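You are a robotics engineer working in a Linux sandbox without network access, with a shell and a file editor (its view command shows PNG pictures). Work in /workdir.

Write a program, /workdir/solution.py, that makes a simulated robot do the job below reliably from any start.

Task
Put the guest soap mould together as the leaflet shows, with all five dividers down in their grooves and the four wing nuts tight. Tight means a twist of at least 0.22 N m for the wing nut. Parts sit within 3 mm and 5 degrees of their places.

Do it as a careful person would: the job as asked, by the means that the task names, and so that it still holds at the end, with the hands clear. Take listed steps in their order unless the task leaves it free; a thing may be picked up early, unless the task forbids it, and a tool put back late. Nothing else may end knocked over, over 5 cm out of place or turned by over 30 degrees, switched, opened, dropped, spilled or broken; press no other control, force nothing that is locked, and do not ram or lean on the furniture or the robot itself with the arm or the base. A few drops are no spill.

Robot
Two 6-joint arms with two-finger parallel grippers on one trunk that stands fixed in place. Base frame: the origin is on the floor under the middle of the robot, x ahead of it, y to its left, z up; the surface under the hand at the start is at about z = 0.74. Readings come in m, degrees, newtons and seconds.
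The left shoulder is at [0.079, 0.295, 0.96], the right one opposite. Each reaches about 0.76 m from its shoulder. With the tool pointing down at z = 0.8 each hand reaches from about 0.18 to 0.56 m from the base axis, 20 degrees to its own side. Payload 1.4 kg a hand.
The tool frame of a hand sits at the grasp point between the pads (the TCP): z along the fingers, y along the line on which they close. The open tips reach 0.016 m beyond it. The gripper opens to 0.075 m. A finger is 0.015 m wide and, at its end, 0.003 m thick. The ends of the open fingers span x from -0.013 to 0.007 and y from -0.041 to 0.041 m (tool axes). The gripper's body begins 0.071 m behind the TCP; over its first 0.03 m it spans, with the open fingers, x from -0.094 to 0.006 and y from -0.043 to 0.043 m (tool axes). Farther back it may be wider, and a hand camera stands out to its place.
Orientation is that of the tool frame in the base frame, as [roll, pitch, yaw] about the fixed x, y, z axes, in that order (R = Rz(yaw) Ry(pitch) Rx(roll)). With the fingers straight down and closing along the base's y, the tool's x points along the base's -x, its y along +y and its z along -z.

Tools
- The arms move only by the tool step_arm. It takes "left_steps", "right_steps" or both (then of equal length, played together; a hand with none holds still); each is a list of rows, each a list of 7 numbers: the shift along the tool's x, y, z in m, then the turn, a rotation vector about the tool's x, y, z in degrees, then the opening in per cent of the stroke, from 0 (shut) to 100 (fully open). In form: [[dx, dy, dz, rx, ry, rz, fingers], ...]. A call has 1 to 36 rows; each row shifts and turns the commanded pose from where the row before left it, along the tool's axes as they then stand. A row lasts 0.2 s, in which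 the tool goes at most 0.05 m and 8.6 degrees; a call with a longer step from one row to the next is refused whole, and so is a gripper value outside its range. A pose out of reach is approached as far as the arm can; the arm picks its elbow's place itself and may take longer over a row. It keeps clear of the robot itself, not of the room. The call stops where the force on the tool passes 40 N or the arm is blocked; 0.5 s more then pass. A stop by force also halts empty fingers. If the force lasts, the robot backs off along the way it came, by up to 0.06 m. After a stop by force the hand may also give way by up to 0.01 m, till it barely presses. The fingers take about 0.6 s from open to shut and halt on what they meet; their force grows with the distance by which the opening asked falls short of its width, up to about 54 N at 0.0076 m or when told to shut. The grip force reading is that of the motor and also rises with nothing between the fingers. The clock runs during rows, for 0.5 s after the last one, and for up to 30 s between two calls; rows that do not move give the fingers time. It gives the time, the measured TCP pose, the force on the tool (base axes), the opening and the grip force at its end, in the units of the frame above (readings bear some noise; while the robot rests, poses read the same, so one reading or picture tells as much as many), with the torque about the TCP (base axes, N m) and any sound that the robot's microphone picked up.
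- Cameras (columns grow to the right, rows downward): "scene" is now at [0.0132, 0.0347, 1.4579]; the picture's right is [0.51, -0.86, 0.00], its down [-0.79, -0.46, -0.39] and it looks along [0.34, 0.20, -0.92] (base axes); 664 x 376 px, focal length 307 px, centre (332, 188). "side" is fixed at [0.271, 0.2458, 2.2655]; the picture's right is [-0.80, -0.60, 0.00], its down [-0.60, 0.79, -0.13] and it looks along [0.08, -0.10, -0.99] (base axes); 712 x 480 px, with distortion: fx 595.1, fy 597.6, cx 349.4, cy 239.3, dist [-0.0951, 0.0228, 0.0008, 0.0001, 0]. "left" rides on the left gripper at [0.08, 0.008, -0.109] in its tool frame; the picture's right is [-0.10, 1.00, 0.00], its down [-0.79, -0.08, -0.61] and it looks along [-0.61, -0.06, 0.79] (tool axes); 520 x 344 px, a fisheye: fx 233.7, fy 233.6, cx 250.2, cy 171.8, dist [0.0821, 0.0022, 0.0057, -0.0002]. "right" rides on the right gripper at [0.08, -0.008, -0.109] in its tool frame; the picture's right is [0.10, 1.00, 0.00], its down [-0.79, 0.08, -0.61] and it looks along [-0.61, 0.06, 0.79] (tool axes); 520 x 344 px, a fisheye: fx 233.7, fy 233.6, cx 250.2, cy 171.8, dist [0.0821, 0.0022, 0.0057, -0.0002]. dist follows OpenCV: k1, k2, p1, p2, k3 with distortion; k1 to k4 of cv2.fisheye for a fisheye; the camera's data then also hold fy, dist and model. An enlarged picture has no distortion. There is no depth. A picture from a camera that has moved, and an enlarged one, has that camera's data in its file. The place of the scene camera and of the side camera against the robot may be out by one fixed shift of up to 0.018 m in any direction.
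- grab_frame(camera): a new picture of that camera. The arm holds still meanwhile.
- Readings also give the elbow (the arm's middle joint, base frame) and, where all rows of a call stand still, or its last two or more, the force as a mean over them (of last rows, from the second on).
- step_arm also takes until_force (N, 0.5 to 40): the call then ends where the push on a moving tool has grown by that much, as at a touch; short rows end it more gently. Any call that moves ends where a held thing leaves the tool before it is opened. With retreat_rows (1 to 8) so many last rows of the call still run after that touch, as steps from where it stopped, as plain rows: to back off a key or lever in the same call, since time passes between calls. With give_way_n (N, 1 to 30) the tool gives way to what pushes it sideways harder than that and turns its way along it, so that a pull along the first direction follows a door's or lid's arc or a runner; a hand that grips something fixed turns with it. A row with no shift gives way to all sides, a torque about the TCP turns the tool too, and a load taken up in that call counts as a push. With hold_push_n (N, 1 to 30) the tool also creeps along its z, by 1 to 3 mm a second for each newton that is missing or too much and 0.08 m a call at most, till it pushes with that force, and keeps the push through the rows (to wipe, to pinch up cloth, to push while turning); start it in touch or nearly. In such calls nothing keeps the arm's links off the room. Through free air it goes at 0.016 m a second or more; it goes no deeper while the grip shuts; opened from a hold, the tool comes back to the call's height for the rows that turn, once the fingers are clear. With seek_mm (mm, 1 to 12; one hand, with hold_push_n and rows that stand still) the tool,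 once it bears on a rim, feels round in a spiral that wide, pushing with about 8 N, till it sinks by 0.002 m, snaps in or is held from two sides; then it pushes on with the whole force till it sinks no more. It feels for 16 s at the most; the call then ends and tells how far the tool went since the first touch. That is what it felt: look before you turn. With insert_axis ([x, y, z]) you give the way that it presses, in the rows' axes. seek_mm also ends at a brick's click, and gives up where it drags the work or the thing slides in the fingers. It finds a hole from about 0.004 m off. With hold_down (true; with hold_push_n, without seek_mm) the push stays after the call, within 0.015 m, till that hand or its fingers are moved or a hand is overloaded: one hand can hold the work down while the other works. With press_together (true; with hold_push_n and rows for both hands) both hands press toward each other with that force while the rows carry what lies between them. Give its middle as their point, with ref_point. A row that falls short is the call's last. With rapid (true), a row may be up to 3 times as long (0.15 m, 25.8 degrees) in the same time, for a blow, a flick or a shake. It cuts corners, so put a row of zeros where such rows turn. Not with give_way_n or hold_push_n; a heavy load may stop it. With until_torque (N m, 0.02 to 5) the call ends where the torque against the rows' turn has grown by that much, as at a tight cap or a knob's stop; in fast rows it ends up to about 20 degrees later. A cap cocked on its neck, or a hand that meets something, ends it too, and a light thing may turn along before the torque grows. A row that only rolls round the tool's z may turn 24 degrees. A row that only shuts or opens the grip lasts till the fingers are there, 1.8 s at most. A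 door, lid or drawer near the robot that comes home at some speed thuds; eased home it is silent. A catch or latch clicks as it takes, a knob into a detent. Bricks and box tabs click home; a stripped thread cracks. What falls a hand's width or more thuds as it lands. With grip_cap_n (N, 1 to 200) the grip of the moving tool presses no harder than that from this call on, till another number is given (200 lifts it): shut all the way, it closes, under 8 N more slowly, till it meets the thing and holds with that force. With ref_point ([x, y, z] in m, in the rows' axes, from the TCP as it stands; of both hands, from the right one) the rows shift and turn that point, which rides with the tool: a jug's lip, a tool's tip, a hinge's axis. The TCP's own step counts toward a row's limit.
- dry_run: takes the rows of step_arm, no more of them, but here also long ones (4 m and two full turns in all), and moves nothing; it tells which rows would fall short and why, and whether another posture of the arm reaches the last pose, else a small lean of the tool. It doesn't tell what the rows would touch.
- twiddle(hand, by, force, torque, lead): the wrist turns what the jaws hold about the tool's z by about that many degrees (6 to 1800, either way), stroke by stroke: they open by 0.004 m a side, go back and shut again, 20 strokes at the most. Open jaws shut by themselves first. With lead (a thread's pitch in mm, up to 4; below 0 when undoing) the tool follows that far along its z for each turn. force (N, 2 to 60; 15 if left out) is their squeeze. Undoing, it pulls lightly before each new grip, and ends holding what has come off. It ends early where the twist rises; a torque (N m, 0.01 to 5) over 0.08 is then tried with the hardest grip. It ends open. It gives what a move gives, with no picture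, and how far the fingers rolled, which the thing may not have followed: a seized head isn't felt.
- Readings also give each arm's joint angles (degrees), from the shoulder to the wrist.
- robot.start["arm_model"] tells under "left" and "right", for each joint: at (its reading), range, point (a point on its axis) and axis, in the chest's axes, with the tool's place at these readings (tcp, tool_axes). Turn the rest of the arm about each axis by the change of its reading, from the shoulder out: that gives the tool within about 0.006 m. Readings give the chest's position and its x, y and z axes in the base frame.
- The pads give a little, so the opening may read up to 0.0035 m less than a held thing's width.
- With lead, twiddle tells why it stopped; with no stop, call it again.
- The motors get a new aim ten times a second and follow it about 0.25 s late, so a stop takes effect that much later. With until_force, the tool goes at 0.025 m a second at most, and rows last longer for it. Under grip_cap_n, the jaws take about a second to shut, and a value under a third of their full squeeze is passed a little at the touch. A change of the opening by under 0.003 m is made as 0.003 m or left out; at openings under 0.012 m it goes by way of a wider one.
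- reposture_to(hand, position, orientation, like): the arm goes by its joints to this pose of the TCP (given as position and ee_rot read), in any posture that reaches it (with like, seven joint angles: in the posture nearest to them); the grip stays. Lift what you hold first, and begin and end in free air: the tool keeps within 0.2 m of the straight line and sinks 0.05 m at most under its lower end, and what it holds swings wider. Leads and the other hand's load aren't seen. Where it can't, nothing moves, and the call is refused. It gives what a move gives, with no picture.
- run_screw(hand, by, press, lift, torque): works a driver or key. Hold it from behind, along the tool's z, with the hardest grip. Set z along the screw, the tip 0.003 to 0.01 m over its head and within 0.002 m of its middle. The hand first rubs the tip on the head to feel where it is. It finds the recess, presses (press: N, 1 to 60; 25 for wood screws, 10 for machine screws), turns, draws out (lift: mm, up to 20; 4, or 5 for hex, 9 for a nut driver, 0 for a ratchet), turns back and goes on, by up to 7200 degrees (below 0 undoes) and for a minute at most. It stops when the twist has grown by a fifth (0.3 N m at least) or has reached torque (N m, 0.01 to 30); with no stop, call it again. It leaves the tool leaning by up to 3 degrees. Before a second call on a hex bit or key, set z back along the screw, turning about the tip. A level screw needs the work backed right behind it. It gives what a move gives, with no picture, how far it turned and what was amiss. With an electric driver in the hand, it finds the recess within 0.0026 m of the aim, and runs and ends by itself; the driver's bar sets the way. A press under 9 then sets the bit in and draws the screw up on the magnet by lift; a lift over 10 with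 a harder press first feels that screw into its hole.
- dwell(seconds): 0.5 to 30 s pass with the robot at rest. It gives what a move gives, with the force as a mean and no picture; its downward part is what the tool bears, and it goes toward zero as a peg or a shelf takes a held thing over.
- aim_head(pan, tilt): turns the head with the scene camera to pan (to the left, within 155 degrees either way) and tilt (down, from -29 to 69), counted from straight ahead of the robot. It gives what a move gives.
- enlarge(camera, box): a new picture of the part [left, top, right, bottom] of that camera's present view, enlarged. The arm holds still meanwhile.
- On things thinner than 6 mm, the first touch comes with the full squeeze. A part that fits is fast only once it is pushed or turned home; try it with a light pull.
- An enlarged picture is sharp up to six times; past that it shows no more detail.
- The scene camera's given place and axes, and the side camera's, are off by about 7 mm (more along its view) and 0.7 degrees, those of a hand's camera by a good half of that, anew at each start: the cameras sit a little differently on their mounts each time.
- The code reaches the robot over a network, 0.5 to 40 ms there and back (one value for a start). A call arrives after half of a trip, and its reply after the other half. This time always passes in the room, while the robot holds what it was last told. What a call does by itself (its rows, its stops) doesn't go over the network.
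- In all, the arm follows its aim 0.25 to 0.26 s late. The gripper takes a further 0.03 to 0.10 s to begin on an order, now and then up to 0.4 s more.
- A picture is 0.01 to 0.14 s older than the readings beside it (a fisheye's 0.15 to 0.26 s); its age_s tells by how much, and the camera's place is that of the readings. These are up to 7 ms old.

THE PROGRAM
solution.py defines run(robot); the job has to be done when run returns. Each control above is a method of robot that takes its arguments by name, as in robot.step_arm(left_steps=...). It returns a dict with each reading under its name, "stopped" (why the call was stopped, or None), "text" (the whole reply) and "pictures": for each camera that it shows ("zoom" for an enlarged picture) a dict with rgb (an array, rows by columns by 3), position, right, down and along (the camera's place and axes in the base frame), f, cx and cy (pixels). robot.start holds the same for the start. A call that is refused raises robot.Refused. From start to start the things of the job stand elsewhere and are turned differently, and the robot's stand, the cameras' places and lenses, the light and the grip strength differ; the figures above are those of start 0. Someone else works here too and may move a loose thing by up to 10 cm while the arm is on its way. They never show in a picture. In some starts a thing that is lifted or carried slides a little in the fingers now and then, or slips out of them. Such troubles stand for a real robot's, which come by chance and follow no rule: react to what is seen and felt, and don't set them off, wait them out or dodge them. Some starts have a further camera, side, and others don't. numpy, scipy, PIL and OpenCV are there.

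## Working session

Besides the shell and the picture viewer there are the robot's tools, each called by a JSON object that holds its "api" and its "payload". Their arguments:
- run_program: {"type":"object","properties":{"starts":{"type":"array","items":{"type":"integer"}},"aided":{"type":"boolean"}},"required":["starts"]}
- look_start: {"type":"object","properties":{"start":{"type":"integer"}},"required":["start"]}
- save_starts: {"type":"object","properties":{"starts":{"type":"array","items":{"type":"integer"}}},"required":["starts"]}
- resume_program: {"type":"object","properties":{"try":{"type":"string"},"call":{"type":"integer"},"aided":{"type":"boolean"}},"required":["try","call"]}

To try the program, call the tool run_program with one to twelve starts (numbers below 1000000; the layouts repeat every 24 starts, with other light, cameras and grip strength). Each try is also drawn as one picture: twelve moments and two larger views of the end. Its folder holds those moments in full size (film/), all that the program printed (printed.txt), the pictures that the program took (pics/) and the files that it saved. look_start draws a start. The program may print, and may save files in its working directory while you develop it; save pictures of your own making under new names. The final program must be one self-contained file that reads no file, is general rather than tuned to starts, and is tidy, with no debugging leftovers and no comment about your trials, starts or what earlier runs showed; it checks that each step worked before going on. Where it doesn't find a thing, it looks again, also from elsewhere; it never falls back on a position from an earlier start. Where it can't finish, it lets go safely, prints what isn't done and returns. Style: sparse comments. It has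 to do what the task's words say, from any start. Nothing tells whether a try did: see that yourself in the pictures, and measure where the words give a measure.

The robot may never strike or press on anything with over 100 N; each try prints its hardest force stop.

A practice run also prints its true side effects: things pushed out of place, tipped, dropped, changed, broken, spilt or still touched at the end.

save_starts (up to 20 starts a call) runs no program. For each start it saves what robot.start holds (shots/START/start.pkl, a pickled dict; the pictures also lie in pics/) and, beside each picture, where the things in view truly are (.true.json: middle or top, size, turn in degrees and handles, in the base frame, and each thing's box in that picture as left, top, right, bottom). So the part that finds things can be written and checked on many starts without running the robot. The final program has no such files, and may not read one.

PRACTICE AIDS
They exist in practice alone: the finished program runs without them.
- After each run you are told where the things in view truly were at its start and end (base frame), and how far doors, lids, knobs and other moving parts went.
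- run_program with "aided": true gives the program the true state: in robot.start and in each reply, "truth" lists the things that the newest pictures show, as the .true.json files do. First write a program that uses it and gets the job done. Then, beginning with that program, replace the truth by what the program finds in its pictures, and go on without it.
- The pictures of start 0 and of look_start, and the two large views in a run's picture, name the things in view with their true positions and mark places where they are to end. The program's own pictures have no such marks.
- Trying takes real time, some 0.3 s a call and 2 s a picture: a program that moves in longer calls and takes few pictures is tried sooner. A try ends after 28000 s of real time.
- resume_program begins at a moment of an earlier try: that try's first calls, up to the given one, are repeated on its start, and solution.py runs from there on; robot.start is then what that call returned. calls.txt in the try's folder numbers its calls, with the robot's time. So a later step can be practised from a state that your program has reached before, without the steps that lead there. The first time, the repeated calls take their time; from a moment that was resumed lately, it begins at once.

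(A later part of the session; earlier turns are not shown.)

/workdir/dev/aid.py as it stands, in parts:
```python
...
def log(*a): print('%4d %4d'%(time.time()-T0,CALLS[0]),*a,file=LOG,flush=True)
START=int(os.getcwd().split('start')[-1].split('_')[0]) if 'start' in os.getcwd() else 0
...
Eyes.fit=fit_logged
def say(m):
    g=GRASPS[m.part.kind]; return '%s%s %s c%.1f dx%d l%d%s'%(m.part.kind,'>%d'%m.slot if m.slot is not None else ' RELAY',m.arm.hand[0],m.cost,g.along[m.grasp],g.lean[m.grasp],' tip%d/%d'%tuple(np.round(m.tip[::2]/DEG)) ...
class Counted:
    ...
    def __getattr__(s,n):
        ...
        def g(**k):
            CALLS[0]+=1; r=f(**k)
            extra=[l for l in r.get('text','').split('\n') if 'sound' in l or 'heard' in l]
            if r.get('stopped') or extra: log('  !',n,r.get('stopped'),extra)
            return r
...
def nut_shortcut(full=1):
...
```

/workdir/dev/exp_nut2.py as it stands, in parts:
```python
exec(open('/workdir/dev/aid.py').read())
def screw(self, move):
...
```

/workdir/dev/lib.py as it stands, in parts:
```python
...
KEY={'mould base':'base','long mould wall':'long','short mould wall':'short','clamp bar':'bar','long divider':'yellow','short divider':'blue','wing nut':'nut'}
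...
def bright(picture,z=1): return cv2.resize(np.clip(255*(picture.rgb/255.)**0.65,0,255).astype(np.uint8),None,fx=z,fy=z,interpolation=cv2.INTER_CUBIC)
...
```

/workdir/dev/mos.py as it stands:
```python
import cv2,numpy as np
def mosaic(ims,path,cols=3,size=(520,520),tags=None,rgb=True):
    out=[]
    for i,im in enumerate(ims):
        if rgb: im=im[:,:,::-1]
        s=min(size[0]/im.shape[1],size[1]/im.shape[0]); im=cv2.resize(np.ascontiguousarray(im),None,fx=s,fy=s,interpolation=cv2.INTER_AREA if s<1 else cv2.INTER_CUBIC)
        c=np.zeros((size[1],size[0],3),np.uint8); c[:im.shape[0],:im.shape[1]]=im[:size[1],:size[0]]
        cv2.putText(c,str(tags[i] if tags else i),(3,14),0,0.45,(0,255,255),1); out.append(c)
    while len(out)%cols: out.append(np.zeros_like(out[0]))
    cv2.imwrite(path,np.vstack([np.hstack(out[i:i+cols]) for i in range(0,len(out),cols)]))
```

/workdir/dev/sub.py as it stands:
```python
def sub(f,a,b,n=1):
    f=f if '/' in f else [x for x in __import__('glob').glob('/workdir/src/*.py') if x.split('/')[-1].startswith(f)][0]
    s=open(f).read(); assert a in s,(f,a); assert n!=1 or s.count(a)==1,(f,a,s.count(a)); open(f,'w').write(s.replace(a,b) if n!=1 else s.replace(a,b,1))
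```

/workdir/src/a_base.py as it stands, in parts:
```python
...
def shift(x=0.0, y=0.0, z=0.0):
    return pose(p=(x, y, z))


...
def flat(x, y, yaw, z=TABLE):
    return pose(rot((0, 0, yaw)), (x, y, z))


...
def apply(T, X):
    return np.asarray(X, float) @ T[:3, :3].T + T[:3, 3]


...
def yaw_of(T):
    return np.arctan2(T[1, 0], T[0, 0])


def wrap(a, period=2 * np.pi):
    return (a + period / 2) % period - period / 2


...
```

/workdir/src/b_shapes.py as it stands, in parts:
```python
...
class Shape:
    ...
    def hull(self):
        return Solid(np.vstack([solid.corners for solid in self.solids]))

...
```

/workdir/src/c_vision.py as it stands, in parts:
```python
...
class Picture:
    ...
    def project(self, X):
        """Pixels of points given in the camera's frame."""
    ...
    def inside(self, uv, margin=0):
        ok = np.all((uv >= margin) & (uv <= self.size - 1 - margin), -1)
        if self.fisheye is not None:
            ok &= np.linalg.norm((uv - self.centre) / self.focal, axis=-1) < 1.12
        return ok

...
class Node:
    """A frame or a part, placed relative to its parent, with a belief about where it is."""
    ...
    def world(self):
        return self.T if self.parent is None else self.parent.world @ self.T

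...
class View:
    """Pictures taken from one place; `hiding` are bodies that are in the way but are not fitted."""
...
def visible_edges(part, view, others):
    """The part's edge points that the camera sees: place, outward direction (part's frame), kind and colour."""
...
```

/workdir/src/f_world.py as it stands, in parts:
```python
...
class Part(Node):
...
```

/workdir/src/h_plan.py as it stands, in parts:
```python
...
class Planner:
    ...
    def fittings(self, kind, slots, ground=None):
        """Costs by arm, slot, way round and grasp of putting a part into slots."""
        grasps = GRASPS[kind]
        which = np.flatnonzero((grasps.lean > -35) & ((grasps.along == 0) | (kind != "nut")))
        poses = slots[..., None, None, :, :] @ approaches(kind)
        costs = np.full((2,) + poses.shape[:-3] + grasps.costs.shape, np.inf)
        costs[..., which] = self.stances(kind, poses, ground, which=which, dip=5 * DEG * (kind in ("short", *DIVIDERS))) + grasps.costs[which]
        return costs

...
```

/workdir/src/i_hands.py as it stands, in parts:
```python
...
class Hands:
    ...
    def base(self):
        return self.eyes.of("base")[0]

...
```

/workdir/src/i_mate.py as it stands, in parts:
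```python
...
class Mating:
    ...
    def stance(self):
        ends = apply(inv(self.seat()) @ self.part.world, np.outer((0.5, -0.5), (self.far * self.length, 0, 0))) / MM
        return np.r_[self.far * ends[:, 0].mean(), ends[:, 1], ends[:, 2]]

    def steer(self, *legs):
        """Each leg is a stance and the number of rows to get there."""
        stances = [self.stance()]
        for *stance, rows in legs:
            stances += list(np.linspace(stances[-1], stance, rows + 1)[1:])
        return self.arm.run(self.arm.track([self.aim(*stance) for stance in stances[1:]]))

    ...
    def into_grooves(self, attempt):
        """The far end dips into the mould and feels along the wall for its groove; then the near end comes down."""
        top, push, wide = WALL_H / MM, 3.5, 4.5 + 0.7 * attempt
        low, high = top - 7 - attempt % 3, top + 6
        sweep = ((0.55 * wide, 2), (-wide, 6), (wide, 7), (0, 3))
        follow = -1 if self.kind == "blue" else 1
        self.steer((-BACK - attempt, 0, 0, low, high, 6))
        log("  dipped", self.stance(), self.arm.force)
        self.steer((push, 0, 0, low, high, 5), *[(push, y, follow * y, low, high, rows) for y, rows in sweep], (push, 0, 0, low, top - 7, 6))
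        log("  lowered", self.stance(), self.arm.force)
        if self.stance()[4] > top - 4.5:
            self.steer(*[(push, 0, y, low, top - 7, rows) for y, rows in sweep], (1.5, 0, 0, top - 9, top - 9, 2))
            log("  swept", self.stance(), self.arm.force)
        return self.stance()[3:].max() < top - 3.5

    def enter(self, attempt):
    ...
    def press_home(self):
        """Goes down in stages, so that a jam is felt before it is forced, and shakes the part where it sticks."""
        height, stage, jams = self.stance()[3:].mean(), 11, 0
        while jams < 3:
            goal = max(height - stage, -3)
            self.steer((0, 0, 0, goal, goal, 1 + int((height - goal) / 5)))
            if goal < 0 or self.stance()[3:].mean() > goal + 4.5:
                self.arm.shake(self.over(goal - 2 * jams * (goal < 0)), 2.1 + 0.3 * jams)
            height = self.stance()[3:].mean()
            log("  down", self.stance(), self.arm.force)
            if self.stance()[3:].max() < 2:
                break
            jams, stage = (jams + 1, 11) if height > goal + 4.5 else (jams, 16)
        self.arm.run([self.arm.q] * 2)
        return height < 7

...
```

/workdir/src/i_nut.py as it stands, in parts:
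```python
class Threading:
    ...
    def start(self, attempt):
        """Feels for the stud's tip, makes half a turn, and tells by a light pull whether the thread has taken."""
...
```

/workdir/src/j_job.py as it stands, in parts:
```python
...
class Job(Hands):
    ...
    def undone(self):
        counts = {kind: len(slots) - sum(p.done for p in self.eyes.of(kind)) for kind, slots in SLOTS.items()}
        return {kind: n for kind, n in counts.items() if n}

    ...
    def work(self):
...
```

```bash
cd /workdir; sed -n '/MOVE yellow>1/,/placed yellow/p' runs/028_start10/log.txt | grep '  \. ' | cut -c1-190; sed -n '/MOVE yellow>0/,/placed blue/p' runs/028_start10/log.txt | grep -E 'held|study|dipped|lowered|down|swept|took' | cut -c1-130
```

```text
 732  279   . fit57 r [-1.5 -0.3 -1.7 -0.1 -0.5 -0. ] lo:1.00/33 ra:0.92/57 ye:0.85/116 ye:0.92/155 bl:0.77/74 bl:0.93/115 bl:0.78/97
 736  282   . fit58 r [-0.5 -1.7  0.2  0.   0.   0.1] lo:1.00/33 ra:0.84/43 ye:0.79/92 ye:0.80/136 bl:0.76/76 bl:0.94/116 bl:0.72/89
 754  289   . fit59 r [ 1.   0.1  1.6 -0.1  0.   0.1] lo:0.78/155 lo:0.54/123 sh:0.46/17 sh:0.78/53 ye:0.80/115
 754  289   .    held change [-0.12  0.13 -0.06 -0.19  0.12  0.26] sd [0.44 0.19 0.86 0.15 0.41 0.15] 0.80/115
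 805  303   . fit60 r [ 0.7  0.1  1.2 -0.1  0.   0. ] lo:0.82/161 lo:0.54/121 sh:0.65/24 sh:0.78/61 ye:0.87/123
 805  303   .    held change [ 0.23  0.   -0.02  0.02 -0.17 -0.05] sd [0.56 0.18 0.84 0.15 0.46 0.15] 0.87/123
 855  317   . fit61 r [ 0.4 -0.2  0.9 -0.  -0.   0. ] lo:0.81/161 lo:0.54/122 sh:0.54/20 sh:0.74/56 ye:0.85/121
 855  317   .    held change [-0.03  0.01 -0.06 -0.   -0.01  0.03] sd [0.44 0.19 0.84 0.15 0.41 0.15] 0.85/121
 904  331   . fit62 r [-0.1  0.3  0.4 -0.  -0.   0. ] lo:0.81/160 lo:0.56/128 sh:0.45/17 sh:0.82/64 ye:0.85/121
 904  331   .    held change [ 0.06  0.   -0.02  0.02 -0.02 -0.  ] sd [0.44 0.18 0.84 0.15 0.43 0.15] 0.85/121
 939  342   . fit63 r [-0.3 -0.   0.6 -0.1 -0.   0. ] lo:0.76/148 lo:0.59/105 sh:0.52/26 sh:0.67/32 ye:0.91/106
 940  342   . fit64 r [-0.  -0.   0.1  0.  -0.  -0. ] lo:0.76/146 lo:0.58/103 sh:0.60/31 sh:0.66/29 ye:0.93/112
 953  349 took yellow [-0.44  0.   -1.2  -0.   -0.24  0.  ] width 0.0021 59.8
 968  354   .    held change [ 1.57  0.01  0.05 -0.05 -0.56  0.16] sd [0.41 0.19 0.97 0.16 0.38 0.15] 0.84/116
 968  354   study [ 2. -2.  0.] across 0.80/59
 972  355   dipped [-10.55  -0.47   0.02  35.08  47.34] [1.1 0.3 0.2]
 986  356   lowered [ 2.95  0.41  0.1  32.32 33.16] [ 3.   2.3 -0.3]
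 988  357   down [ 1.   -0.44 -0.29 22.89 23.14] [1.1 1.5 0.2]
 991  358   down [ 1.52  0.07 -0.17  7.61  7.1 ] [-0.8 -1.  -0.2]
 999  360   down [ 1.04 -0.69 -0.78 -1.66 -2.32] [-0.9 -0.7  0.2]
1019  372 took blue [ 0.04 -0.   -0.16 -0.   -0.18 -0.  ] width 0.0021 59.9
1036  377   .    held change [ 0.95  0.06  0.   -0.01 -0.37  0.31] sd [0.3  0.15 0.98 0.16 0.45 0.15] 0.73/90
1036  377   study [ 1. -1.  0.] across 0.88/53
1040  378   dipped [-8.25  2.13  1.94 44.08 55.89] [1.6 1.6 3.5]
1057  379   lowered [ 5.68  0.83  1.36 39.7  38.36] [-1.  -1.5 -0.2]
1066  380   swept [ 5.16  1.99  2.62 39.85 38.48] [2.5 0.7 0.4]
1076  385   .    held change [ 0.05 -0.07 -0.02 -0.02 -0.1  -0.05] sd [0.29 0.17 0.98 0.17 0.41 0.16] 0.72/89
1076  385   study [0. 0. 0.] across 0.92/55
1079  386   dipped [-11.83   0.77   0.96  37.3   50.13] [ 0.3  1.  -1.2]
1094  387   lowered [ 3.23  1.33  1.58 38.78 39.25] [0.8 1.7 2. ]
1105  388   swept [ 1.15  0.76  1.03 36.21 35.77] [1.5 1.6 0.2]
1107  389   down [ 1.    0.04  0.32 27.67 27.21] [-0.5  0.3  0.8]
1110  390   down [ 0.84  0.59  0.71 12.36 11.92] [0.3 0.1 0.2]
1119  392   down [ 0.99  0.7   0.84 -1.69 -2.02] [-0.4 -0.2  0.5]
```

```bash
cd /workdir; python3 - <<'EOF'
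exec(open('/workdir/dev/sub.py').read())
sub('i_m','''        low, high = top - 7 - attempt % 3, top + 6
''','''        low, high = top - 11 - 1.5 * attempt, top + 7
''')
sub('i_m','''        self.steer((push, 0, 0, low, high, 5), *[(push, y, follow * y, low, high, rows) for y, rows in sweep], (push, 0, 0, low, top - 7, 6))
        log("  lowered", self.stance(), self.arm.force)
        if self.stance()[4] > top - 4.5:
            self.steer(*[(push, 0, y, low, top - 7, rows) for y, rows in sweep], (1.5, 0, 0, top - 9, top - 9, 2))
            log("  swept", self.stance(), self.arm.force)
        return self.stance()[3:].max() < top - 3.5
''','''        self.steer((push, 0, 0, low, high, 5), *[(push, y, follow * y, low, high, rows) for y, rows in sweep], (push, 0, 0, top - 10, top - 10, 7))
        log("  lowered", self.stance(), self.arm.force)
        if self.stance()[4] > top - 6.5:
            self.steer(*[(push, 0, y, top - 10, top - 10, rows) for y, rows in sweep], (1.5, 0, 0, top - 12, top - 12, 2))
            log("  swept", self.stance(), self.arm.force)
        return self.stance()[3:].max() < top - 5
''')
sub('i_m','''            if self.stance()[3:].max() < 2:
                break
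''','''            if self.stance()[3:].max() < 2 and goal < -2.5 or abs(self.stance()[0]) > 6.5:
                break
''')
sub('i_m','''            goal = max(height - stage, -3)
''','''            goal = height - stage if height > stage + 2 else -3.5
''')
sub('h_','dip=5 * DEG * (kind','dip=7 * DEG * (kind')
sub('dev/aid.py','''            extra=[l for''','''            if r.get('truth'): TRUTH[:]=r['truth'] if isinstance(r['truth'],list) else r['truth']['things']; BASE[:]=[t for t in TRUTH if t['name']=='mould base'] or BASE
            for k in r.get('pictures',{}): SHOTS.append(r['pictures'][k]); del SHOTS[:-4]
            extra=[l for''')
sub('dev/aid.py','''def say(m):''','''TRUTH=[]; BASE=[]; SHOTS=[]
def true_error(job,p):
    c=[t for t in TRUTH if KEY.get(t['name'])==p.kind]
    if not c or not BASE: return None
    b=BASE[0]; Tb=flat(*b['centre'][:2],yaw_of(job.base.world)+wrap(b['yaw']*DEG-yaw_of(job.base.world),np.pi),b['foot_top_z'][0]); M=job.base.world@inv(Tb)
    t=min(c,key=lambda t:np.linalg.norm(apply(M,t['centre'])-p.middle)); X=apply(p.world,p.shape.hull.corners)[:,2]-job.base.world[2,3]+b['foot_top_z'][0]
    return np.r_[apply(inv(p.world),apply(M,t['centre']))-UP*p.shape.size[2]/2,np.array(t['foot_top_z'])-(X.min(),X.max())]/MM
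_study=Hands.study
def study(self,arm,details=()):
    p=arm.held; st=dict(kind=p.kind,T=p.T.copy(),gripped=p.gripped.copy(),cam=arm.camera.T.copy(),width=arm.width)
    f=_study(self,arm,details); after=p.T; e=true_error(self,p); p.T=st['T']; e0=true_error(self,p); p.T=after
    if e is not None:
        log('  TRUE-model',p.kind,'before',e0.round(1),'after',e.round(1)); st.update(e0=e0,e=e,after=after,shots=SHOTS[-1-len(details):],hue=self.eyes.hues[arm.hand],tool=arm.tool.T)
        pickle.dump(st,open(f'study{NPIC[0]:03d}.pkl','wb'))
    return f
Hands.study=study
_insert=Hands.insert
def insert(self,move):
    _insert(self,move); e=true_error(self,move.part)
    if e is not None: log('  TRUE-placed',e.round(1))
Hands.insert=insert
def say(m):''')
EOF
python3 - <<'EOF'
import json
print(json.load(open('/workdir/shots/1/pics/000_left.true.json'))['things'][0])
import pickle; print(pickle.load(open('/workdir/shots/1/start.pkl','rb')).keys())
EOF
cat > solution.py <<'EOF'
exec(open('/workdir/dev/aid.py').read())
nut_shortcut(int(START in (1,5)))
def run(robot):
    job=Job(Counted(robot)); job.PATIENCE=4
    try: job.work()
    except Exception: log(traceback.format_exc())
    log('END',job.undone())
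EOF
grep -n "truth" dev/*.py | head; ls runs/*/log.txt | head -3; grep -l truth runs/*/solution.py | head -3
```

```text
{'name': 'mould base', 'centre': [0.564, 0.087, 0.783], 'size': [0.248, 0.176, 0.087], 'yaw': 92.0, 'tilt': 0, 'foot_top_z': [0.74, 0.827], 'box': [192, 158, 317, 266]}
dict_keys(['stopped', 'text', 'clock', 'left_position', 'left_ee_rot', 'left_force', 'left_torque', 'left_gripper_width', 'left_grip_force', 'left_joint angles', 'left_elbow', 'right_position', 'right_ee_rot', 'right_force', 'right_torque', 'right_gripper_width', 'right_grip_force', 'right_joint angles', 'right_elbow', 'chest position', 'chest axes', 'head pan, tilt', 'pictures', 'arm_model'])
dev/aid.py:44:            if r.get('truth'): TRUTH[:]=r['truth'] if isinstance(r['truth'],list) else r['truth']['things']; BASE[:]=[t for t in TRUTH if t['name']=='mould base'] or BASE
dev/an3.py:5:parts=add_rack([p for p in true_parts(truth(0),S) if p.shape.name!='wing nut'],S)
dev/dims.py:6:    parts=add_rack(true_parts(truth(s),S),S)
dev/lib.py:6:def truth(s):
dev/t2.py:5:    parts=add_rack([p for p in true_parts(truth(s),S) if p.shape.name!='wing nut'],S)
dev/t6.py:4:parts=add_rack(true_parts(truth(0),S),S); nuts=[p for p in parts if p.shape.name=='wing nut']; rest=[p for p in parts if p not in nuts]
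dev/t7.py:7:    for th in truth(n):
dev/t8.py:18:    th=[t for t in truth(n) if t['name']=='mould base'][0]; off=np.r_[j.base.middle[:2]-th['centre'][:2],0]
dev/top.py:4:def truth(s):
runs/017_start0/log.txt
runs/019_start2/log.txt
runs/020_start2/log.txt
```

```bash
cd /workdir; python3 - <<'EOF'
exec(open('/workdir/dev/sub.py').read())
sub('dev/aid.py',"-(X.min(),X.max())]/MM","-(X.min(),X.max()),t.get('tilt',0)*MM,np.arccos(min(p.world[2,2],1))/DEG*MM]/MM")
EOF
```

```text
(no output)
```

{"api": "run_program", "payload": {"starts": [0,1,5,19], "aided": true}}

```text
start 0: the program ran to its end; ended at 1078 s after 535 calls; force stops 0; side effects: none; picture: runs/029_start0/film.png
truly, at the start (base frame, m): mould base middle [0.442, 0.121, 0.783], turned -95.0 degrees; long mould wall middle [0.577, 0.408, 0.761], turned 26.0 degrees; short mould wall middle [0.306, 0.439, 0.761], turned -172.0 degrees; clamp bar middle [0.252, 0.156, 0.747], turned -87.0 degrees; long mould wall middle [0.32, 0.311, 0.761], turned 173.0 degrees; short mould wall middle [0.288, 0.5, 0.761], turned 3.0 degrees; clamp bar middle [0.307, 0.13, 0.747], turned -89.0 degrees; long divider middle [0.501, -0.039, 0.771], turned -1.0 degrees; long divider middle [0.5, -0.074, 0.771], turned -1.0 degrees; short divider middle [0.5, -0.109, 0.771], turned -1.0 degrees; short divider middle [0.499, -0.144, 0.771], turned -1.0 degrees; short divider middle [0.499, -0.179, 0.771], turned -1.0 degrees; wing nut middle [0.361, -0.067, 0.749], turned 155.0 degrees; wing nut middle [0.355, -0.139, 0.749], turned -99.0 degrees; wing nut middle [0.581, 0.019, 0.749], turned -132.0 degrees; wing nut middle [0.294, -0.086, 0.749], turned -4.0 degrees
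truly, at the end (base frame, m): mould base middle [0.318, 0.1, 0.783], turned -85.0 degrees; long mould wall middle [0.245, 0.095, 0.781], turned -85.0 degrees; short mould wall middle [0.31, 0.191, 0.781], turned -176.0 degrees; clamp bar middle [0.309, 0.208, 0.809], turned 4.0 degrees; long mould wall middle [0.39, 0.106, 0.781], turned 95.0 degrees; short mould wall middle [0.325, 0.01, 0.781], turned 4.0 degrees; clamp bar middle [0.327, -0.006, 0.809], turned 5.0 degrees; long divider middle [0.339, 0.102, 0.785], turned 95.0 degrees; long divider middle [0.296, 0.099, 0.785], turned 95.0 degrees; short divider middle [0.318, 0.101, 0.785], turned 4.0 degrees; short divider middle [0.314, 0.144, 0.785], turned 4.0 degrees; short divider middle [0.321, 0.058, 0.785], turned 4.0 degrees; wing nut middle [0.237, 0.202, 0.831], turned -121.0 degrees; wing nut middle [0.398, -0.001, 0.831], turned -49.0 degrees; wing nut middle [0.38, 0.214, 0.831], turned 72.0 degrees; wing nut middle [0.255, -0.013, 0.831], turned 143.0 degrees

start 1: the program ran to its end; ended at 1221 s after 639 calls; force stops 0; side effects: none; picture: runs/029_start1/film.png
truly, at the start (base frame, m): mould base middle [0.564, 0.087, 0.783], turned 92.0 degrees; long mould wall middle [0.42, 0.265, 0.761], turned -178.0 degrees; short mould wall middle [0.335, 0.435, 0.761], turned -73.0 degrees; clamp bar middle [0.33, 0.109, 0.747], turned 99.0 degrees; long mould wall middle [0.535, 0.307, 0.761], turned 180.0 degrees; short mould wall middle [0.672, 0.401, 0.761], turned -88.0 degrees; clamp bar middle [0.407, 0.132, 0.747], turned -77.0 degrees; long divider middle [0.539, -0.121, 0.771], turned 2.0 degrees; long divider middle [0.54, -0.156, 0.771], turned 2.0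 degrees; short divider middle [0.541, -0.191, 0.771], turned 2.0 degrees; short divider middle [0.542, -0.226, 0.771], turned 2.0 degrees; short divider middle [0.543, -0.261, 0.771], turned 2.0 degrees; wing nut middle [0.431, -0.076, 0.749], turned -50.0 degrees; wing nut middle [0.357, -0.051, 0.749], turned 69.0 degrees; wing nut middle [0.71, -0.075, 0.749], turned -23.0 degrees; wing nut middle [0.386, -0.199, 0.749], turned -77.0 degrees
truly, at the end (base frame, m): mould base middle [0.382, 0.042, 0.783], turned 104.0 degrees; long mould wall middle [0.311, 0.024, 0.781], turned -76.0 degrees; short mould wall middle [0.405, -0.047, 0.781], turned 14.0 degrees; clamp bar middle [0.356, 0.146, 0.809], turned -166.0 degrees; long mould wall middle [0.452, 0.059, 0.781], turned 104.0 degrees; short mould wall middle [0.36, 0.129, 0.781], turned -166.0 degrees; clamp bar middle [0.409, -0.064, 0.81], turned 14.0 degrees; long divider middle [0.362, 0.036, 0.785], turned 104.0 degrees; long divider middle [0.403, 0.046, 0.785], turned 104.0 degrees; short divider middle [0.382, 0.042, 0.785], turned 14.0 degrees; short divider middle [0.372, 0.083, 0.785], turned 14.0 degrees; short divider middle [0.393, 0.0, 0.785], turned 14.0 degrees; wing nut middle [0.286, 0.129, 0.831], turned -40.0 degrees; wing nut middle [0.337, -0.08, 0.826], turned 70.0 degrees; wing nut middle [0.71, -0.075, 0.749], turned -23.0 degrees; wing nut middle [0.426, 0.164, 0.831], turned 69.0 degrees

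start 5: the program ran to its end; ended at 1304 s after 646 calls; force stops 0; side effects: none; picture: runs/029_start5/film.png
truly, at the start (base frame, m): mould base middle [0.524, 0.009, 0.783], turned -3.0 degrees; long mould wall middle [0.478, 0.196, 0.761], turned 173.0 degrees; short mould wall middle [0.3, 0.37, 0.761], turned 49.0 degrees; clamp bar middle [0.294, 0.058, 0.747], turned -99.0 degrees; long mould wall middle [0.497, 0.262, 0.761], turned 180.0 degrees; short mould wall middle [0.644, 0.305, 0.761], turned 173.0 degrees; clamp bar middle [0.357, 0.03, 0.747], turned -89.0 degrees; long divider middle [0.456, -0.127, 0.771], turned -16.0 degrees; long divider middle [0.447, -0.161, 0.771], turned -16.0 degrees; short divider middle [0.437, -0.194, 0.771], turned -16.0 degrees; short divider middle [0.427, -0.228, 0.771], turned -16.0 degrees; short divider middle [0.417, -0.261, 0.771], turned -16.0 degrees; wing nut middle [0.316, -0.172, 0.749], turned -27.0 degrees; wing nut middle [0.33, -0.1, 0.749], turned 37.0 degrees; wing nut middle [0.29, 0.259, 0.749], turned 0.0 degrees; wing nut middle [0.271, -0.24, 0.749], turned -2.0 degrees
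truly, at the end (base frame, m): mould base middle [0.384, 0.03, 0.783], turned 5.0 degrees; long mould wall middle [0.378, 0.102, 0.781], turned -175.0 degrees; short mould wall middle [0.294, 0.021, 0.781], turned -85.0 degrees; clamp bar middle [0.277, 0.019, 0.809], turned -85.0 degrees; long mould wall middle [0.391, -0.043, 0.781], turned 5.0 degrees; short mould wall middle [0.475, 0.038, 0.781], turned 95.0 degrees; clamp bar middle [0.492, 0.04, 0.809], turned -85.0 degrees; long divider middle [0.382, 0.051, 0.785], turned 5.0 degrees; long divider middle [0.386, 0.008, 0.785], turned 5.0 degrees; short divider middle [0.384, 0.029, 0.785], turned 95.0 degrees; short divider middle [0.341, 0.025, 0.785], turned 95.0 degrees; short divider middle [0.428, 0.034, 0.785], turned 95.0 degrees; wing nut middle [0.283, -0.052, 0.826], turned 94.0 degrees; wing nut middle [0.498, -0.033, 0.831], turned -94.0 degrees; wing nut middle [0.27, 0.092, 0.831], turned -138.0 degrees; wing nut middle [0.486, 0.111, 0.831], turned -114.0 degrees

start 19: the program ran to its end; ended at 800 s after 431 calls; force stops 0; side effects: gm end1 is still touched; picture: runs/029_start19/film.png
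truly, at the start (base frame, m): mould base middle [0.447, 0.178, 0.783], turned -88.0 degrees; long mould wall middle [0.443, 0.347, 0.761], turned -177.0 degrees; short mould wall middle [0.244, 0.525, 0.761], turned -78.0 degrees; clamp bar middle [0.235, 0.324, 0.747], turned -105.0 degrees; long mould wall middle [0.478, 0.402, 0.761], turned -178.0 degrees; short mould wall middle [0.352, 0.528, 0.761], turned 9.0 degrees; clamp bar middle [0.294, 0.128, 0.747], turned -104.0 degrees; long divider middle [0.492, -0.017, 0.771], turned 3.0 degrees; long divider middle [0.494, -0.052, 0.771], turned 3.0 degrees; short divider middle [0.496, -0.087, 0.771], turned 3.0 degrees; short divider middle [0.498, -0.122, 0.771], turned 3.0 degrees; short divider middle [0.5, -0.157, 0.771], turned 3.0 degrees; wing nut middle [0.247, -0.049, 0.749], turned 111.0 degrees; wing nut middle [0.295, -0.09, 0.749], turned -66.0 degrees; wing nut middle [0.226, 0.163, 0.749], turned -93.0 degrees; wing nut middle [0.631, 0.048, 0.749], turned 102.0 degrees
truly, at the end (base frame, m): mould base middle [0.322, 0.15, 0.783], turned -95.0 degrees; long mould wall middle [0.249, 0.157, 0.781], turned -95.0 degrees; short mould wall middle [0.244, 0.525, 0.761], turned -78.0 degrees; clamp bar middle [0.328, 0.332, 0.747], turned -180.0 degrees; long mould wall middle [0.394, 0.143, 0.781], turned 85.0 degrees; short mould wall middle [0.127, 0.53, 0.978], turned 75.0 degrees; clamp bar middle [0.394, 0.443, 0.747], turned 5.0 degrees; long divider middle [0.492, -0.017, 0.771], turned 3.0 degrees; long divider middle [0.494, -0.052, 0.771], turned 3.0 degrees; short divider middle [0.496, -0.087, 0.771], turned 3.0 degrees; short divider middle [0.498, -0.122, 0.771], turned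 3.0 degrees; short divider middle [0.5, -0.157, 0.771], turned 3.0 degrees; wing nut middle [0.247, -0.049, 0.749], turned 111.0 degrees; wing nut middle [0.295, -0.09, 0.749], turned -66.0 degrees; wing nut middle [0.34, -0.056, 0.749], turned -30.0 degrees; wing nut middle [0.631, 0.048, 0.749], turned 102.0 degrees
```

```bash
cd /workdir; for d in runs/029*; do echo == $d; grep -E "MOVE|TROUBLE|END|Error|  !|SLID|TRUE" $d/log.txt | cut -c6-150 | tr -s ' '; done
```

```text
== runs/029_start0
 21 MOVE bar RELAY l c3.6 dx10 l-10
 32 TRUE-model bar before [ 1.6 2.2 0.2 -0.2 1.2 1. 0.6] after [ 1.6 1.9 0.2 -0.1 1.2 1. 0.6]
 37 MOVE bar RELAY r c3.6 dx10 l-10
 58 TRUE-model bar before [ 1.8 3.4 0.5 -0.1 1.2 1. 0.7] after [ 1.6 3.4 -0.3 -1. 0.4 1. 0.7]
 88 MOVE long RELAY l c3.4 dx0 l-10
 98 TRUE-model long before [-1.1 0.2 1.8 1.2 2.5 1. 0.4] after [-0.3 -0. 1.9 1.7 2.2 1. 0.7]
 127 MOVE long>0 l c0.0 dx0 l-10
 139 TRUE-model long before [0.2 0.8 0.4 0.2 0.6 1. 0.7] after [ 0.9 0.7 -0.1 -0.5 0.4 1. 0.5]
 151 TRUE-placed [-0. -0.4 1.7 2.8 0.6 0. 0.6]
 151 MOVE long>1 l c0.2 dx0 l-18
 163 SLID [ 0. 0. -6. 0. 0. 0.]
 163 TRUE-model long before [ 0.4 0.8 -6.2 -6.1 -5.4 1. 0.5] after [ 0.1 0.9 -0.4 -0.3 0.5 1. 0.5]
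 175 TRUE-placed [ 1.9 0.4 -0.3 0.1 -0.5 0. 0.6]
 175 MOVE short>0 l c0.0 dx12 l-10
 187 TRUE-model short before [-1.9 -0.6 -1.3 -3.5 -0.4 6. 5.1] after [-1. -0.5 0.6 0.5 -0.8 6. 7. ]
 198 TRUE-placed [ 0. -0.8 1.3 1.2 0.9 0. 0.2]
 198 MOVE short>1 l c0.0 dx12 l-10
 210 TRUE-model short before [0.6 0.2 1.2 2.2 1.8 5. 4.9] after [0.7 0. 0.4 1.4 1.1 5. 4.9]
 221 TRUE-placed [0. 0.5 0.7 1.1 0.7 0. 0.4]
 221 MOVE yellow>1 r c0.0 dx14 l-10
 234 TRUE-model yellow before [-1.1 0.3 1.3 1.8 0.1 4. 4.7] after [-0.8 0.4 1.4 2.7 -0.8 4. 5.3]
 245 TRUE-placed [ 0.5 -0.5 3.3 5.9 0.7 0. 1.6]
 245 MOVE yellow>0 r c0.2 dx14 l-18
 257 TRUE-model yellow before [-0.7 -0.2 1.7 2.4 1.1 4. 4.2] after [-0.2 -0.2 1.8 1.7 1.9 4. 3.7]
 268 TRUE-placed [ 2. -0.7 1. 3.7 -1.6 0. 1.7]
 268 MOVE blue>0 r c0.8 dx0 l-18
 280 TRUE-model blue before [-0.3 0.4 2.3 3.6 2.1 5. 5.3] after [-1.2 0.3 2.3 2.7 3.2 5. 4.4]
 290 TRUE-placed [ 0.4 -0.5 1.7 1.9 1.4 0. 0.5]
 290 MOVE blue>1 r c0.6 dx0 l-10
 302 TRUE-model blue before [ 0.4 -0.5 1.7 2.7 1.5 5. 5.2] after [ 0.2 -0.7 1.8 2. 2.2 5. 4.6]
 313 TRUE-placed [ 2. -0.8 0.4 0.5 -0. 0. 0.1]
 313 MOVE blue>2 r c1.6 dx0 l-18
 325 SLID [ 1. 0. -4. 0. 0. 0.]
 325 TRUE-model blue before [-0.9 -1.1 2.5 3. 1.4 5. 5.4] after [-2.1 -1.4 6.4 6.8 5.7 5. 5.2]
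 340 TRUE-placed [ 0.6 -0.4 0.8 1.5 0.4 0. 0.3]
 340 MOVE bar>1 l c0.0 dx0 l-10
 354 TRUE-model bar before [-0.2 0.8 0.6 0.8 1.1 0. 0.3] after [ 0.7 0.7 -0.1 0.5 0.1 0. 0.5]
 365 TRUE-placed [ 0.5 0.8 -0.8 1.2 -1. 0. 0.7]
 365 MOVE bar>0 r c0.0 dx0 l-10
 379 TRUE-model bar before [ 0.2 -0.3 1.3 -0.4 1.2 1. 0.5] after [-0.9 -0.4 0.3 -1. -0.2 1. 0.6]
 390 TRUE-placed [-1.5 -0.5 1.3 3.5 -0.6 0. 1.4]
 390 MOVE nut>0 r c0.7 dx0 l-12
 406 TRUE-model nut before [-1.4 -0.4 2.7 2. 2. 0. 0.1] after [-0.9 -0.4 1.6 0.9 0.8 0. 0.4]
 424 MOVE nut>1 r c0.8 dx0 l0
 438 TRUE-model nut before [-0.7 -0.5 2.1 1.7 1.7 0. 0.1] after [-0.8 -0.6 1.1 0.7 0.6 0. 0.3]
 452 MOVE nut>3 l c1.7 dx0 l0
 469 TRUE-model nut before [ 0.1 -0.6 2.3 1.9 2.8 1. 0.1] after [ 0.8 -0.9 1.9 1.6 2.3 1. 0.9]
 485 MOVE nut RELAY r c4.2 dx12 l-36
 499 TRUE-model nut before [-2.7 0.7 0.4 0.3 0.2 0. 0.6] after [-2.2 0.5 0.8 0.7 0.5 0. 0.9]
 504 MOVE nut>2 l c0.7 dx0 l-12
 519 TRUE-model nut before [0.1 1. 0.5 1.1 2. 0. 0.2] after [0.4 0.8 0.1 0.6 1.6 0. 0.1]
 535 END {}
== runs/029_start1
 21 MOVE bar RELAY l c3.6 dx10 l-10
 31 TRUE-model bar before [ 0.3 -0.9 0.6 0.1 0.9 1. 0.1] after [ 0.1 -1. 0.3 -0.2 0.4 1. 0.2]
 36 MOVE bar RELAY l c3.6 dx10 l-10
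 46 TRUE-model bar before [-2.5 -0.6 0.8 0.4 0.2 0. 0.4] after [-2.1 -0.6 -0.5 -0.8 -1.3 0. 0.5]
 51 MOVE nut RELAY r c3.4 dx0 l-12
 74 TRUE-model nut before [-2.2 -2.2 -0.5 -0.2 0.7 1. 0.1] after [-1. -2.2 -1.3 -1. -0.2 1. 0.5]
 79 MOVE nut RELAY r c3.4 dx12 l-12
 92 SLID [-1.37 0. -4.43 0. 9. 0. ]
 92 TRUE-model nut before [1.4 0.2 2.6 1.7 2.6 1. 0.3] after [-0.9 -0.1 6.6 6.8 4.9 1. 8.6]
 146 MOVE long>0 l c0.7 dx18 l-10
 158 TRUE-model long before [-0.3 0.3 -0.2 -1.1 0.6 1. 0.7] after [ 0.2 0.3 -0.4 -0.6 -0.2 1. 0.9]
 171 TRUE-placed [ 0.9 -0.7 0.5 0.5 0.4 0. 0.1]
 171 MOVE long RELAY l c3.3 dx0 l-10
 181 TRUE-model long before [-0.6 -1. -0.7 -1.5 1.2 1. 0.1] after [-0.9 -1. -1. -1.8 0.8 1. 0.1]
 186 MOVE long>1 l c0.0 dx0 l-10
 198 TRUE-model long before [ 1.1 0.4 0.4 -1.2 0.9 1. 0.2] after [ 0.6 0.1 -0.1 -0.9 -0.4 1. 0.7]
 216 TRUE-placed [0.1 0.3 0.9 1.6 0.2 0. 0.4]
 216 MOVE short>0 l c0.0 dx12 l-10
 228 TRUE-model short before [-0.1 0. 1.5 0.8 2.7 5. 4.7] after [-1.1 0.1 0.9 0.7 1.7 5. 5.1]
 239 TRUE-placed [-0.1 -0. 1.6 1.5 1.2 0. 0.5]
 239 MOVE short>1 l c4.0 dx12 l-10 tip20/0
 252 TRUE-model short before [-0.2 -0.4 2.2 3. 1.7 4. 4.9] after [ 0.5 -0.5 1.7 1.8 2. 4. 4.2]
 263 TRUE-placed [ 0.8 -0.7 1.6 1.9 1.6 0. 0.2]
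 263 MOVE yellow>1 r c0.2 dx14 l-18
 277 TRUE-model yellow before [ 0.4 -0.2 1.1 1.2 -0.2 4. 4.6] after [-0.8 -0.3 1. 1.2 -0. 4. 4.5]
 288 TRUE-placed [ 0.1 -0.4 1.4 2.5 0.4 0. 0.8]
 288 MOVE yellow>0 r c0.4 dx14 l-18
 300 TRUE-model yellow before [ 0.2 -0.8 -0.1 1.4 -0.6 4. 4.1] after [ 0.4 -0.7 -0. 0.6 0.3 4. 3.6]
 312 TRUE-placed [ 1.3 0.1 0.7 1.8 -0.5 0. 0.6]
 312 MOVE blue>1 r c0.8 dx0 l-18
 324 TRUE-model blue before [-0.2 0.4 2.4 2.6 2.1 5. 5.3] after [-0.2 0.3 2.4 2.3 2.4 5. 5. ]
 335 TRUE-placed [ 1.8 -0.4 1.2 1.6 0.5 0. 0.8]
 335 MOVE blue>0 r c0.9 dx0 l-18
 349 TRUE-model blue before [-0.5 -0.2 1.6 1.9 1.5 5. 5.3] after [-0.3 -0.3 1.7 1. 2.4 5. 4.5]
 357 TRUE-model blue before [-0.6 -0.4 2.1 1.1 2.2 6. 5.1] after [-0.6 -0.4 2.1 1. 2.2 6. 5. ]
 368 TRUE-placed [ 1.1 -0.2 1.2 1.6 0.8 0. 0.2]
 368 MOVE blue>2 r c1.6 dx0 l-18
 380 TRUE-model blue before [-0.8 -0.5 1.5 2.7 1.6 5. 5.1] after [-0.9 -0.5 1.5 2. 2.5 5. 4.4]
 388 TRUE-model blue before [-0.7 -0.3 1.9 1.4 1.8 5. 5.4] after [-0.8 -0.3 1.9 1. 2.2 5. 5. ]
 400 TRUE-placed [ 0.5 -0.2 1.5 2.1 1.2 0. 0.2]
 400 MOVE bar>1 l c0.6 dx0 l-10
 413 TRUE-model bar before [-0. -0.2 2.1 2.1 3. 1. 0.1] after [ 0.3 -0.2 1.1 1.4 1.7 1. 0.2]
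 423 TRUE-placed [ 1. -0.5 -0.6 1.8 -1.3 0. 1. ]
 423 MOVE bar>0 l c0.8 dx0 l-18
 435 TRUE-model bar before [-1. -0.7 1.1 0.5 0.8 0. 0.3] after [-1.1 -0.7 0.6 -0. 0.4 0. 0.2]
 446 TRUE-placed [-1.6 -0.3 -0.2 0.2 -0.7 0. 0.3]
 446 MOVE nut>1 r c0.7 dx0 l-12
 461 TRUE-model nut before [-1.2 -1.2 1.3 1. 0.9 1. 0.1] after [-0.6 -1.2 0.8 0.5 0.4 1. 0.1]
 496 ! step_arm stopped in row 11 (right hand): the torque grew by the amount asked; the commanded pose is now the measured one []
 506 MOVE nut>3 r c1.1 dx0 l-12
 521 TRUE-model nut before [-0.7 0.7 0.8 1.5 1.4 0. 0.4] after [-0.2 0.7 0.1 0.7 0.7 0. 0.2]
 535 MOVE nut RELAY r c4.1 dx12 l-12
 549 SLID [-0.71 0. -1.31 0. 13.5 0. ]
 549 TRUE-model nut before [-1. 0.7 0.8 0.1 1. 0. 0.4] after [-1.4 0.6 2.3 3.3 -0.1 0. 13.6]
 554 MOVE nut>2 l c0.9 dx0 l-20
 571 TRUE-model nut before [1.2 0.1 0.9 1.4 1.3 0. 0.2] after [1. 0. 0.3 0.8 0.7 0. 0.3]
 586 TROUBLE no way to bring a wing nut to its place
 599 TROUBLE no way to bring a wing nut to its place
 612 TROUBLE no way to bring a wing nut to its place
 625 TROUBLE no way to bring a wing nut to its place
 638 TROUBLE no way to bring a wing nut to its place
 639 END {'nut': 1}
== runs/029_start19
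 21 MOVE bar RELAY l c3.7 dx10 l-10
 32 TRUE-model bar before [ 3.1 3.2 -1.1 -0.8 -1.3 1. 0.8] after [ 3.2 3.2 -0.6 -0.6 -0.5 1. 0.7]
 37 MOVE nut RELAY l c4.2 dx12 l0
 51 TRUE-model nut before [-3. -4.4 -2.4 -2.4 -2.5 1. 0.2] after [-2.5 -4.4 -2.5 -2.5 -2.6 1. 0.3]
 69 MOVE long RELAY l c3.7 dx55 l-10
 79 TRUE-model long before [ 1.1 -0.2 0.3 0.6 0.8 0. 0.2] after [ 1.2 -0.3 0.5 0.8 1.3 0. 0.2]
 96 MOVE bar RELAY l c3.5 dx10 l15
 106 TRUE-model bar before [ 0.4 -8.1 0.8 1.5 1.4 1. 0.7] after [ 0.2 -8.2 0.6 0.5 2.1 1. 0.3]
 111 MOVE nut RELAY l c3.1 dx0 l-12
 126 TRUE-model nut before [-5. 3.3 1.1 0.8 0.7 1. 0.4] after [-4. 3.2 0.1 -0.3 -0.4 1. 0.4]
 179 TROUBLE the fingers missed the stud
 236 TROUBLE the fingers missed the stud
 277 TROUBLE the fingers missed the stud
 324 MOVE long>1 l c0.2 dx18 l-10
 325 ! step_arm stopped in row 9 (left hand): the arm was blocked (arm near the robot's body); the commanded pose is now the measured one []
 325 TROUBLE stopped in row 9 (left hand): the arm was blocked (arm near the robot's body); the commanded pose is now the measured one
 339 MOVE long>0 l c0.4 dx0 l0
 351 TRUE-model long before [-0.1 0.5 1.8 1.1 2.3 0. 0.4] after [0.3 0.4 0.9 0.9 0.8 0. 0.5]
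 364 TRUE-placed [-0.1 -0.2 1. 1.5 0.2 0. 0.4]
 364 MOVE long>1 l c0.5 dx0 l0
 377 TRUE-model long before [ 0.5 -0.1 1.4 0.6 1.4 1. 0.2] after [ 0.4 -0.1 0.9 0.2 0.6 1. 0.2]
 389 TRUE-placed [-0.6 -0.5 2.9 5.2 0.9 0. 1. ]
 389 MOVE short>0 l c0.0 dx12 l-10
 401 SLID [-7.48 0. -3.99 0. -7.5 0. ]
 401 TRUE-model short before [ -1.4 -0. -16.4 -15.4 -17.2 5. 5.1] after [ 7.1 -0.4 -12.9 -14.4 -11. 5. 2.8]
 409 SLID [ 7.56 0. 2.24 0. -4.5 -0. ]
 409 TRUE-model short before [ 4.9 -0.6 -13.2 -26.1 -1.3 16. 4.8] after [ -1.7 -0.6 -15.7 -32.7 1.1 16. 1. ]
 417 SLID [-6. -0. 4. 0. 0. 0.]
 417 TRUE-model short before [ -2.5 -0.9 -15.7 -34.7 3.5 23. 5.1] after [ 2.4 -0.9 -19.6 -39.4 -0.3 23. 4.7]
 425 SLID [ 6. 0. -4. 0. 0. 0.]
 425 TRUE-model short before [ 2.3 -0.5 -18.5 -37.5 -1.1 22. 4.6] after [ -3.9 -0.5 -14.8 -32.5 2.4 22. 5.2]
 430 TROUBLE the short wall does not go in
 431 END {'short': 2, 'yellow': 2, 'blue': 3, 'bar': 2, 'nut': 4}
== runs/029_start5
 21 MOVE bar RELAY l c3.6 dx10 l-10
 32 TRUE-model bar before [ 3.2 -0.4 0.3 0.8 0.6 1. 0.5] after [ 3.6 -0.5 -0.2 0.2 0.2 1. 0.5]
 37 MOVE bar RELAY r c3.7 dx10 l-10
 58 TRUE-model bar before [ 2.2 3.1 -0.5 -0.6 0.1 0. 0.3] after [1.4 3.1 0.2 0.3 0.6 0. 0.3]
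 76 MOVE nut RELAY r c3.5 dx12 l-20
 91 SLID [-0.95 0. -0.01 0. 6. 0. ]
 91 TRUE-model nut before [ 1.3 -2. -0.8 -0.6 0.4 1. 0.2] after [ 1.4 -2. -0.6 0.2 -0.9 1. 5.9]
 122 MOVE long>0 l c0.0 dx0 l-10
 134 TRUE-model long before [-0.3 -0.3 0.1 0.3 -0.1 0. 0.6] after [ 0.7 -0.3 -0.1 0.7 -0.7 0. 0.9]
 147 TRUE-placed [-0.4 0.4 1.1 1.9 0.4 0. 0.4]
 147 MOVE long RELAY l c3.2 dx0 l0
 157 TRUE-model long before [ 1.2 0.3 0.4 -0.9 1.8 1. 0.3] after [ 1.2 0.2 0.4 -1.3 2.2 1. 0.3]
 162 MOVE long>1 l c0.0 dx0 l-10
 174 TRUE-model long before [-0.7 0.9 -0.2 0. 0.5 1. 0.8] after [-2. 0.8 -0.6 -0.1 -0.1 1. 1. ]
 190 TRUE-placed [-0.4 -0.9 0.2 0.6 -0.4 0. 1.1]
 190 MOVE short>1 l c0.0 dx12 l-10
 202 TRUE-model short before [ 0.3 -0.2 1.9 1.8 1.7 5. 5.2] after [-0.6 -0.1 1.1 0.7 1.4 5. 4.8]
 213 TRUE-placed [-0.4 -0.5 0.7 1.1 -0.2 0. 1.3]
 213 MOVE short>0 l c0.7 dx12 l-26
 225 TRUE-model short before [-0.1 0.4 1.6 0.9 1.7 5. 5.2] after [0.1 0.2 1.7 0.9 1.9 5. 5.2]
 236 TRUE-placed [-1.8 0.5 0.6 1.4 -0.1 0. 0.7]
 236 MOVE yellow>0 r c0.0 dx14 l-10
 249 SLID [-1.06 0. -8.81 0. 3. 0. ]
 249 TRUE-model yellow before [-1.1 -0.3 1. 1.7 0.4 4. 4.2] after [-2.3 -0.6 9.5 13. 6.4 4. 6. ]
 261 TRUE-model yellow before [-0.8 -1. 9.5 15. 5.1 1. 4.1] after [-1.5 -1. 9.4 11.1 8.9 1. 1.6]
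 273 TRUE-model yellow before [-1.5 -0.5 10.6 16.2 4.2 0. 4.1] after [-1.5 -0.5 10.4 14.6 5.5 0. 3.2]
 284 TRUE-placed [-0.7 0.6 1.4 2.1 0.8 0. 0.3]
 284 MOVE yellow>1 r c0.0 dx14 l-10
 296 SLID [ 0. 0. -5. 0. 0. 0.]
 296 TRUE-model yellow before [-2. -0.2 0.6 0.9 0.5 4. 4. ] after [-2.2 -0.4 5.5 6.3 4.9 4. 4.3]
 308 TRUE-placed [ 0.5 -0.9 3.5 6.6 0.4 0. 1.9]
 308 MOVE blue>0 r c0.6 dx0 l-10
 320 TRUE-model blue before [-1. 0.5 1.3 2.2 0.6 5. 5.8] after [-1. 0.6 1.4 2. 0.8 5. 5.6]
 331 TRUE-placed [-0.2 -0. 2. 2.3 1.6 0. 0.2]
 331 MOVE blue>2 r c0.6 dx0 l-10
 343 SLID [ 2. 0. -4. 0. 0. 0.]
 343 TRUE-model blue before [ 0.9 -0.2 1.9 3.1 1.4 5. 5.4] after [-1.4 -0.6 5.7 7.4 5.2 5. 5.6]
 354 TRUE-placed [-0.2 -0.7 2.1 2.4 1.7 0. 0.2]
 354 MOVE blue>1 r c0.9 dx0 l-18
 366 TRUE-model blue before [-1. -0. 2.3 2.7 1.1 5. 5.4] after [-1.3 -0. 2.4 1.9 2. 5. 4.6]
 378 TRUE-placed [-0.2 0.9 1.6 2.2 0.9 0. 0.4]
 378 MOVE bar>1 l c0.0 dx0 l-10
 391 TRUE-model bar before [0.2 0. 1.7 1.4 2. 1. 0.3] after [ 0.5 -0.1 0.9 0.4 1.2 1. 0.3]
 401 TRUE-placed [-0.6 -0. -0.9 -0.3 -0.9 0. 0.3]
 401 MOVE bar>0 r c1.4 dx0 l-26
 415 TRUE-model bar before [-1.8 0.1 2.4 2.3 2.8 1. 1. ] after [-1. 0.3 1.2 1.9 0.7 1. 1.5]
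 427 TRUE-placed [-0.6 1.2 -0.2 1.9 -1. 0. 1. ]
 427 MOVE nut>3 r c0.7 dx0 l-12
 441 TRUE-model nut before [-0.5 0.1 1.1 -0.2 0.8 0. 0.2] after [-0.4 0. 0.5 -0.8 0.2 0. 0.2]
 476 ! step_arm stopped in row 11 (right hand): the torque grew by the amount asked; the commanded pose is now the measured one []
 486 MOVE nut>1 r c0.7 dx0 l-12
 500 TRUE-model nut before [ 2. -1.1 2.5 2.3 2.2 0. 0.3] after [ 1.5 -1.2 1.8 1.6 1.5 0. 0.3]
 509 TRUE-model nut before [ 3.9 -7.7 1.2 1. 1.9 3. 0.3] after [ 3.7 -7.9 0.9 0.9 1.5 3. 1. ]
 509 TROUBLE the mould is not where it was
 525 TRUE-model nut before [ 1.3 -0.8 0.7 0.6 0.5 2. 0.3] after [ 1.4 -1. 0.7 0.6 0.5 2. 0.5]
 543 MOVE nut RELAY l c3.7 dx0 l0
 556 TRUE-model nut before [-0.6 1. -0.4 0.1 0.9 1. 0.6] after [-0.5 1. -0.2 0.3 1. 1. 1. ]
 561 MOVE nut>2 l c0.7 dx0 l-12
 577 TRUE-model nut before [ 0.8 -0.1 0.9 0.8 0.8 1. 0.1] after [ 1.3 -0.1 0.8 0.7 0.6 1. 0.3]
 591 MOVE nut RELAY r c4.2 dx-1 l0
 607 TRUE-model nut before [-0.2 -1.1 1.6 1.1 2. 1. 0.2] after [-0.1 -0.9 1. 0.6 1.2 1. 1. ]
 612 MOVE nut>0 l c0.7 dx0 l-12
 629 TRUE-model nut before [2.7 0. 2.2 2.5 2.4 0. 0.3] after [1.7 0. 1.1 1.4 1.3 0. 0.5]
 646 END {}
```

```bash
cd /workdir; cat > dev/st.py <<'EOF'
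exec(open('/workdir/dev/lib.py').read())
def log(*a): pass
class Stub: pass
def load_study(f):
    st=pickle.load(open(f,'rb')); arm=Stub(); arm.tool=Node(st['tool']); arm.camera=Node(st['cam'],parent=arm.tool)
    arm.fingers=[Node(shift(y=s*(st['width']+MM)/2),FINGERS[s],arm.tool) for s in (-1,1)]; arm.bodies=arm.fingers+[Node(np.eye(4),PALM,arm.tool)]
    p=Part(st['kind'],st['T']); p.parent=arm.tool; p.gripped=st['gripped']; arm.held=p
    view=View(arm.camera,[Picture(s,st['hue']) for s in st['shots']],arm.bodies)
    return st,arm,p,view
def dots(im,pic,view,p,z,col,off=(0,0)):
    e=visible_edges(p,view,[p]); uv=pic.project(apply(inv(view.camera.world)@p.world,e['X']))
    for q in uv[pic.inside(uv)]: cv2.circle(im,tuple(int(v) for v in ((q+0.5)*z-0.5)*16),14,col,-1,cv2.LINE_AA,4)
FILES=sorted(glob.glob('/workdir/runs/*/study*.pkl'))
EOF
cat > dev/st1.py <<'EOF'
exec(open('/workdir/dev/st.py').read())
ims=[];tags=[]
for f in FILES:
    st,arm,p,view=load_study(f)
    if st['kind']!='nut' and abs(st['e'][2])>4 and (abs(st['e0'][2])<4 or abs(st['e0'][2]+16.4)<0.2) and len(ims)<4 or abs(st['e0'][2]+16.4)<0.2:
        pic=view.pictures[0]; im=bright(pic,3); raw=im.copy(); p.T=st['T']@shift(*st['e0'][:3]*MM*(1,0,1)); dots(im,pic,view,p,3,(0,255,0)); p.T=st['after']; dots(im,pic,view,p,3,(255,0,0))
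        ims.append(np.hstack([raw[:,620:900],im[:,620:900]])); tags.append(f[-24:-4])
mosaic(ims[:4],'/workdir/pics/a.png',cols=4,size=(500,920),tags=tags); print(tags)
EOF
python3 dev/st1.py
```

```text
['/029_start0/study066', '029_start19/study054', '/029_start5/study049', '/029_start5/study056']
```

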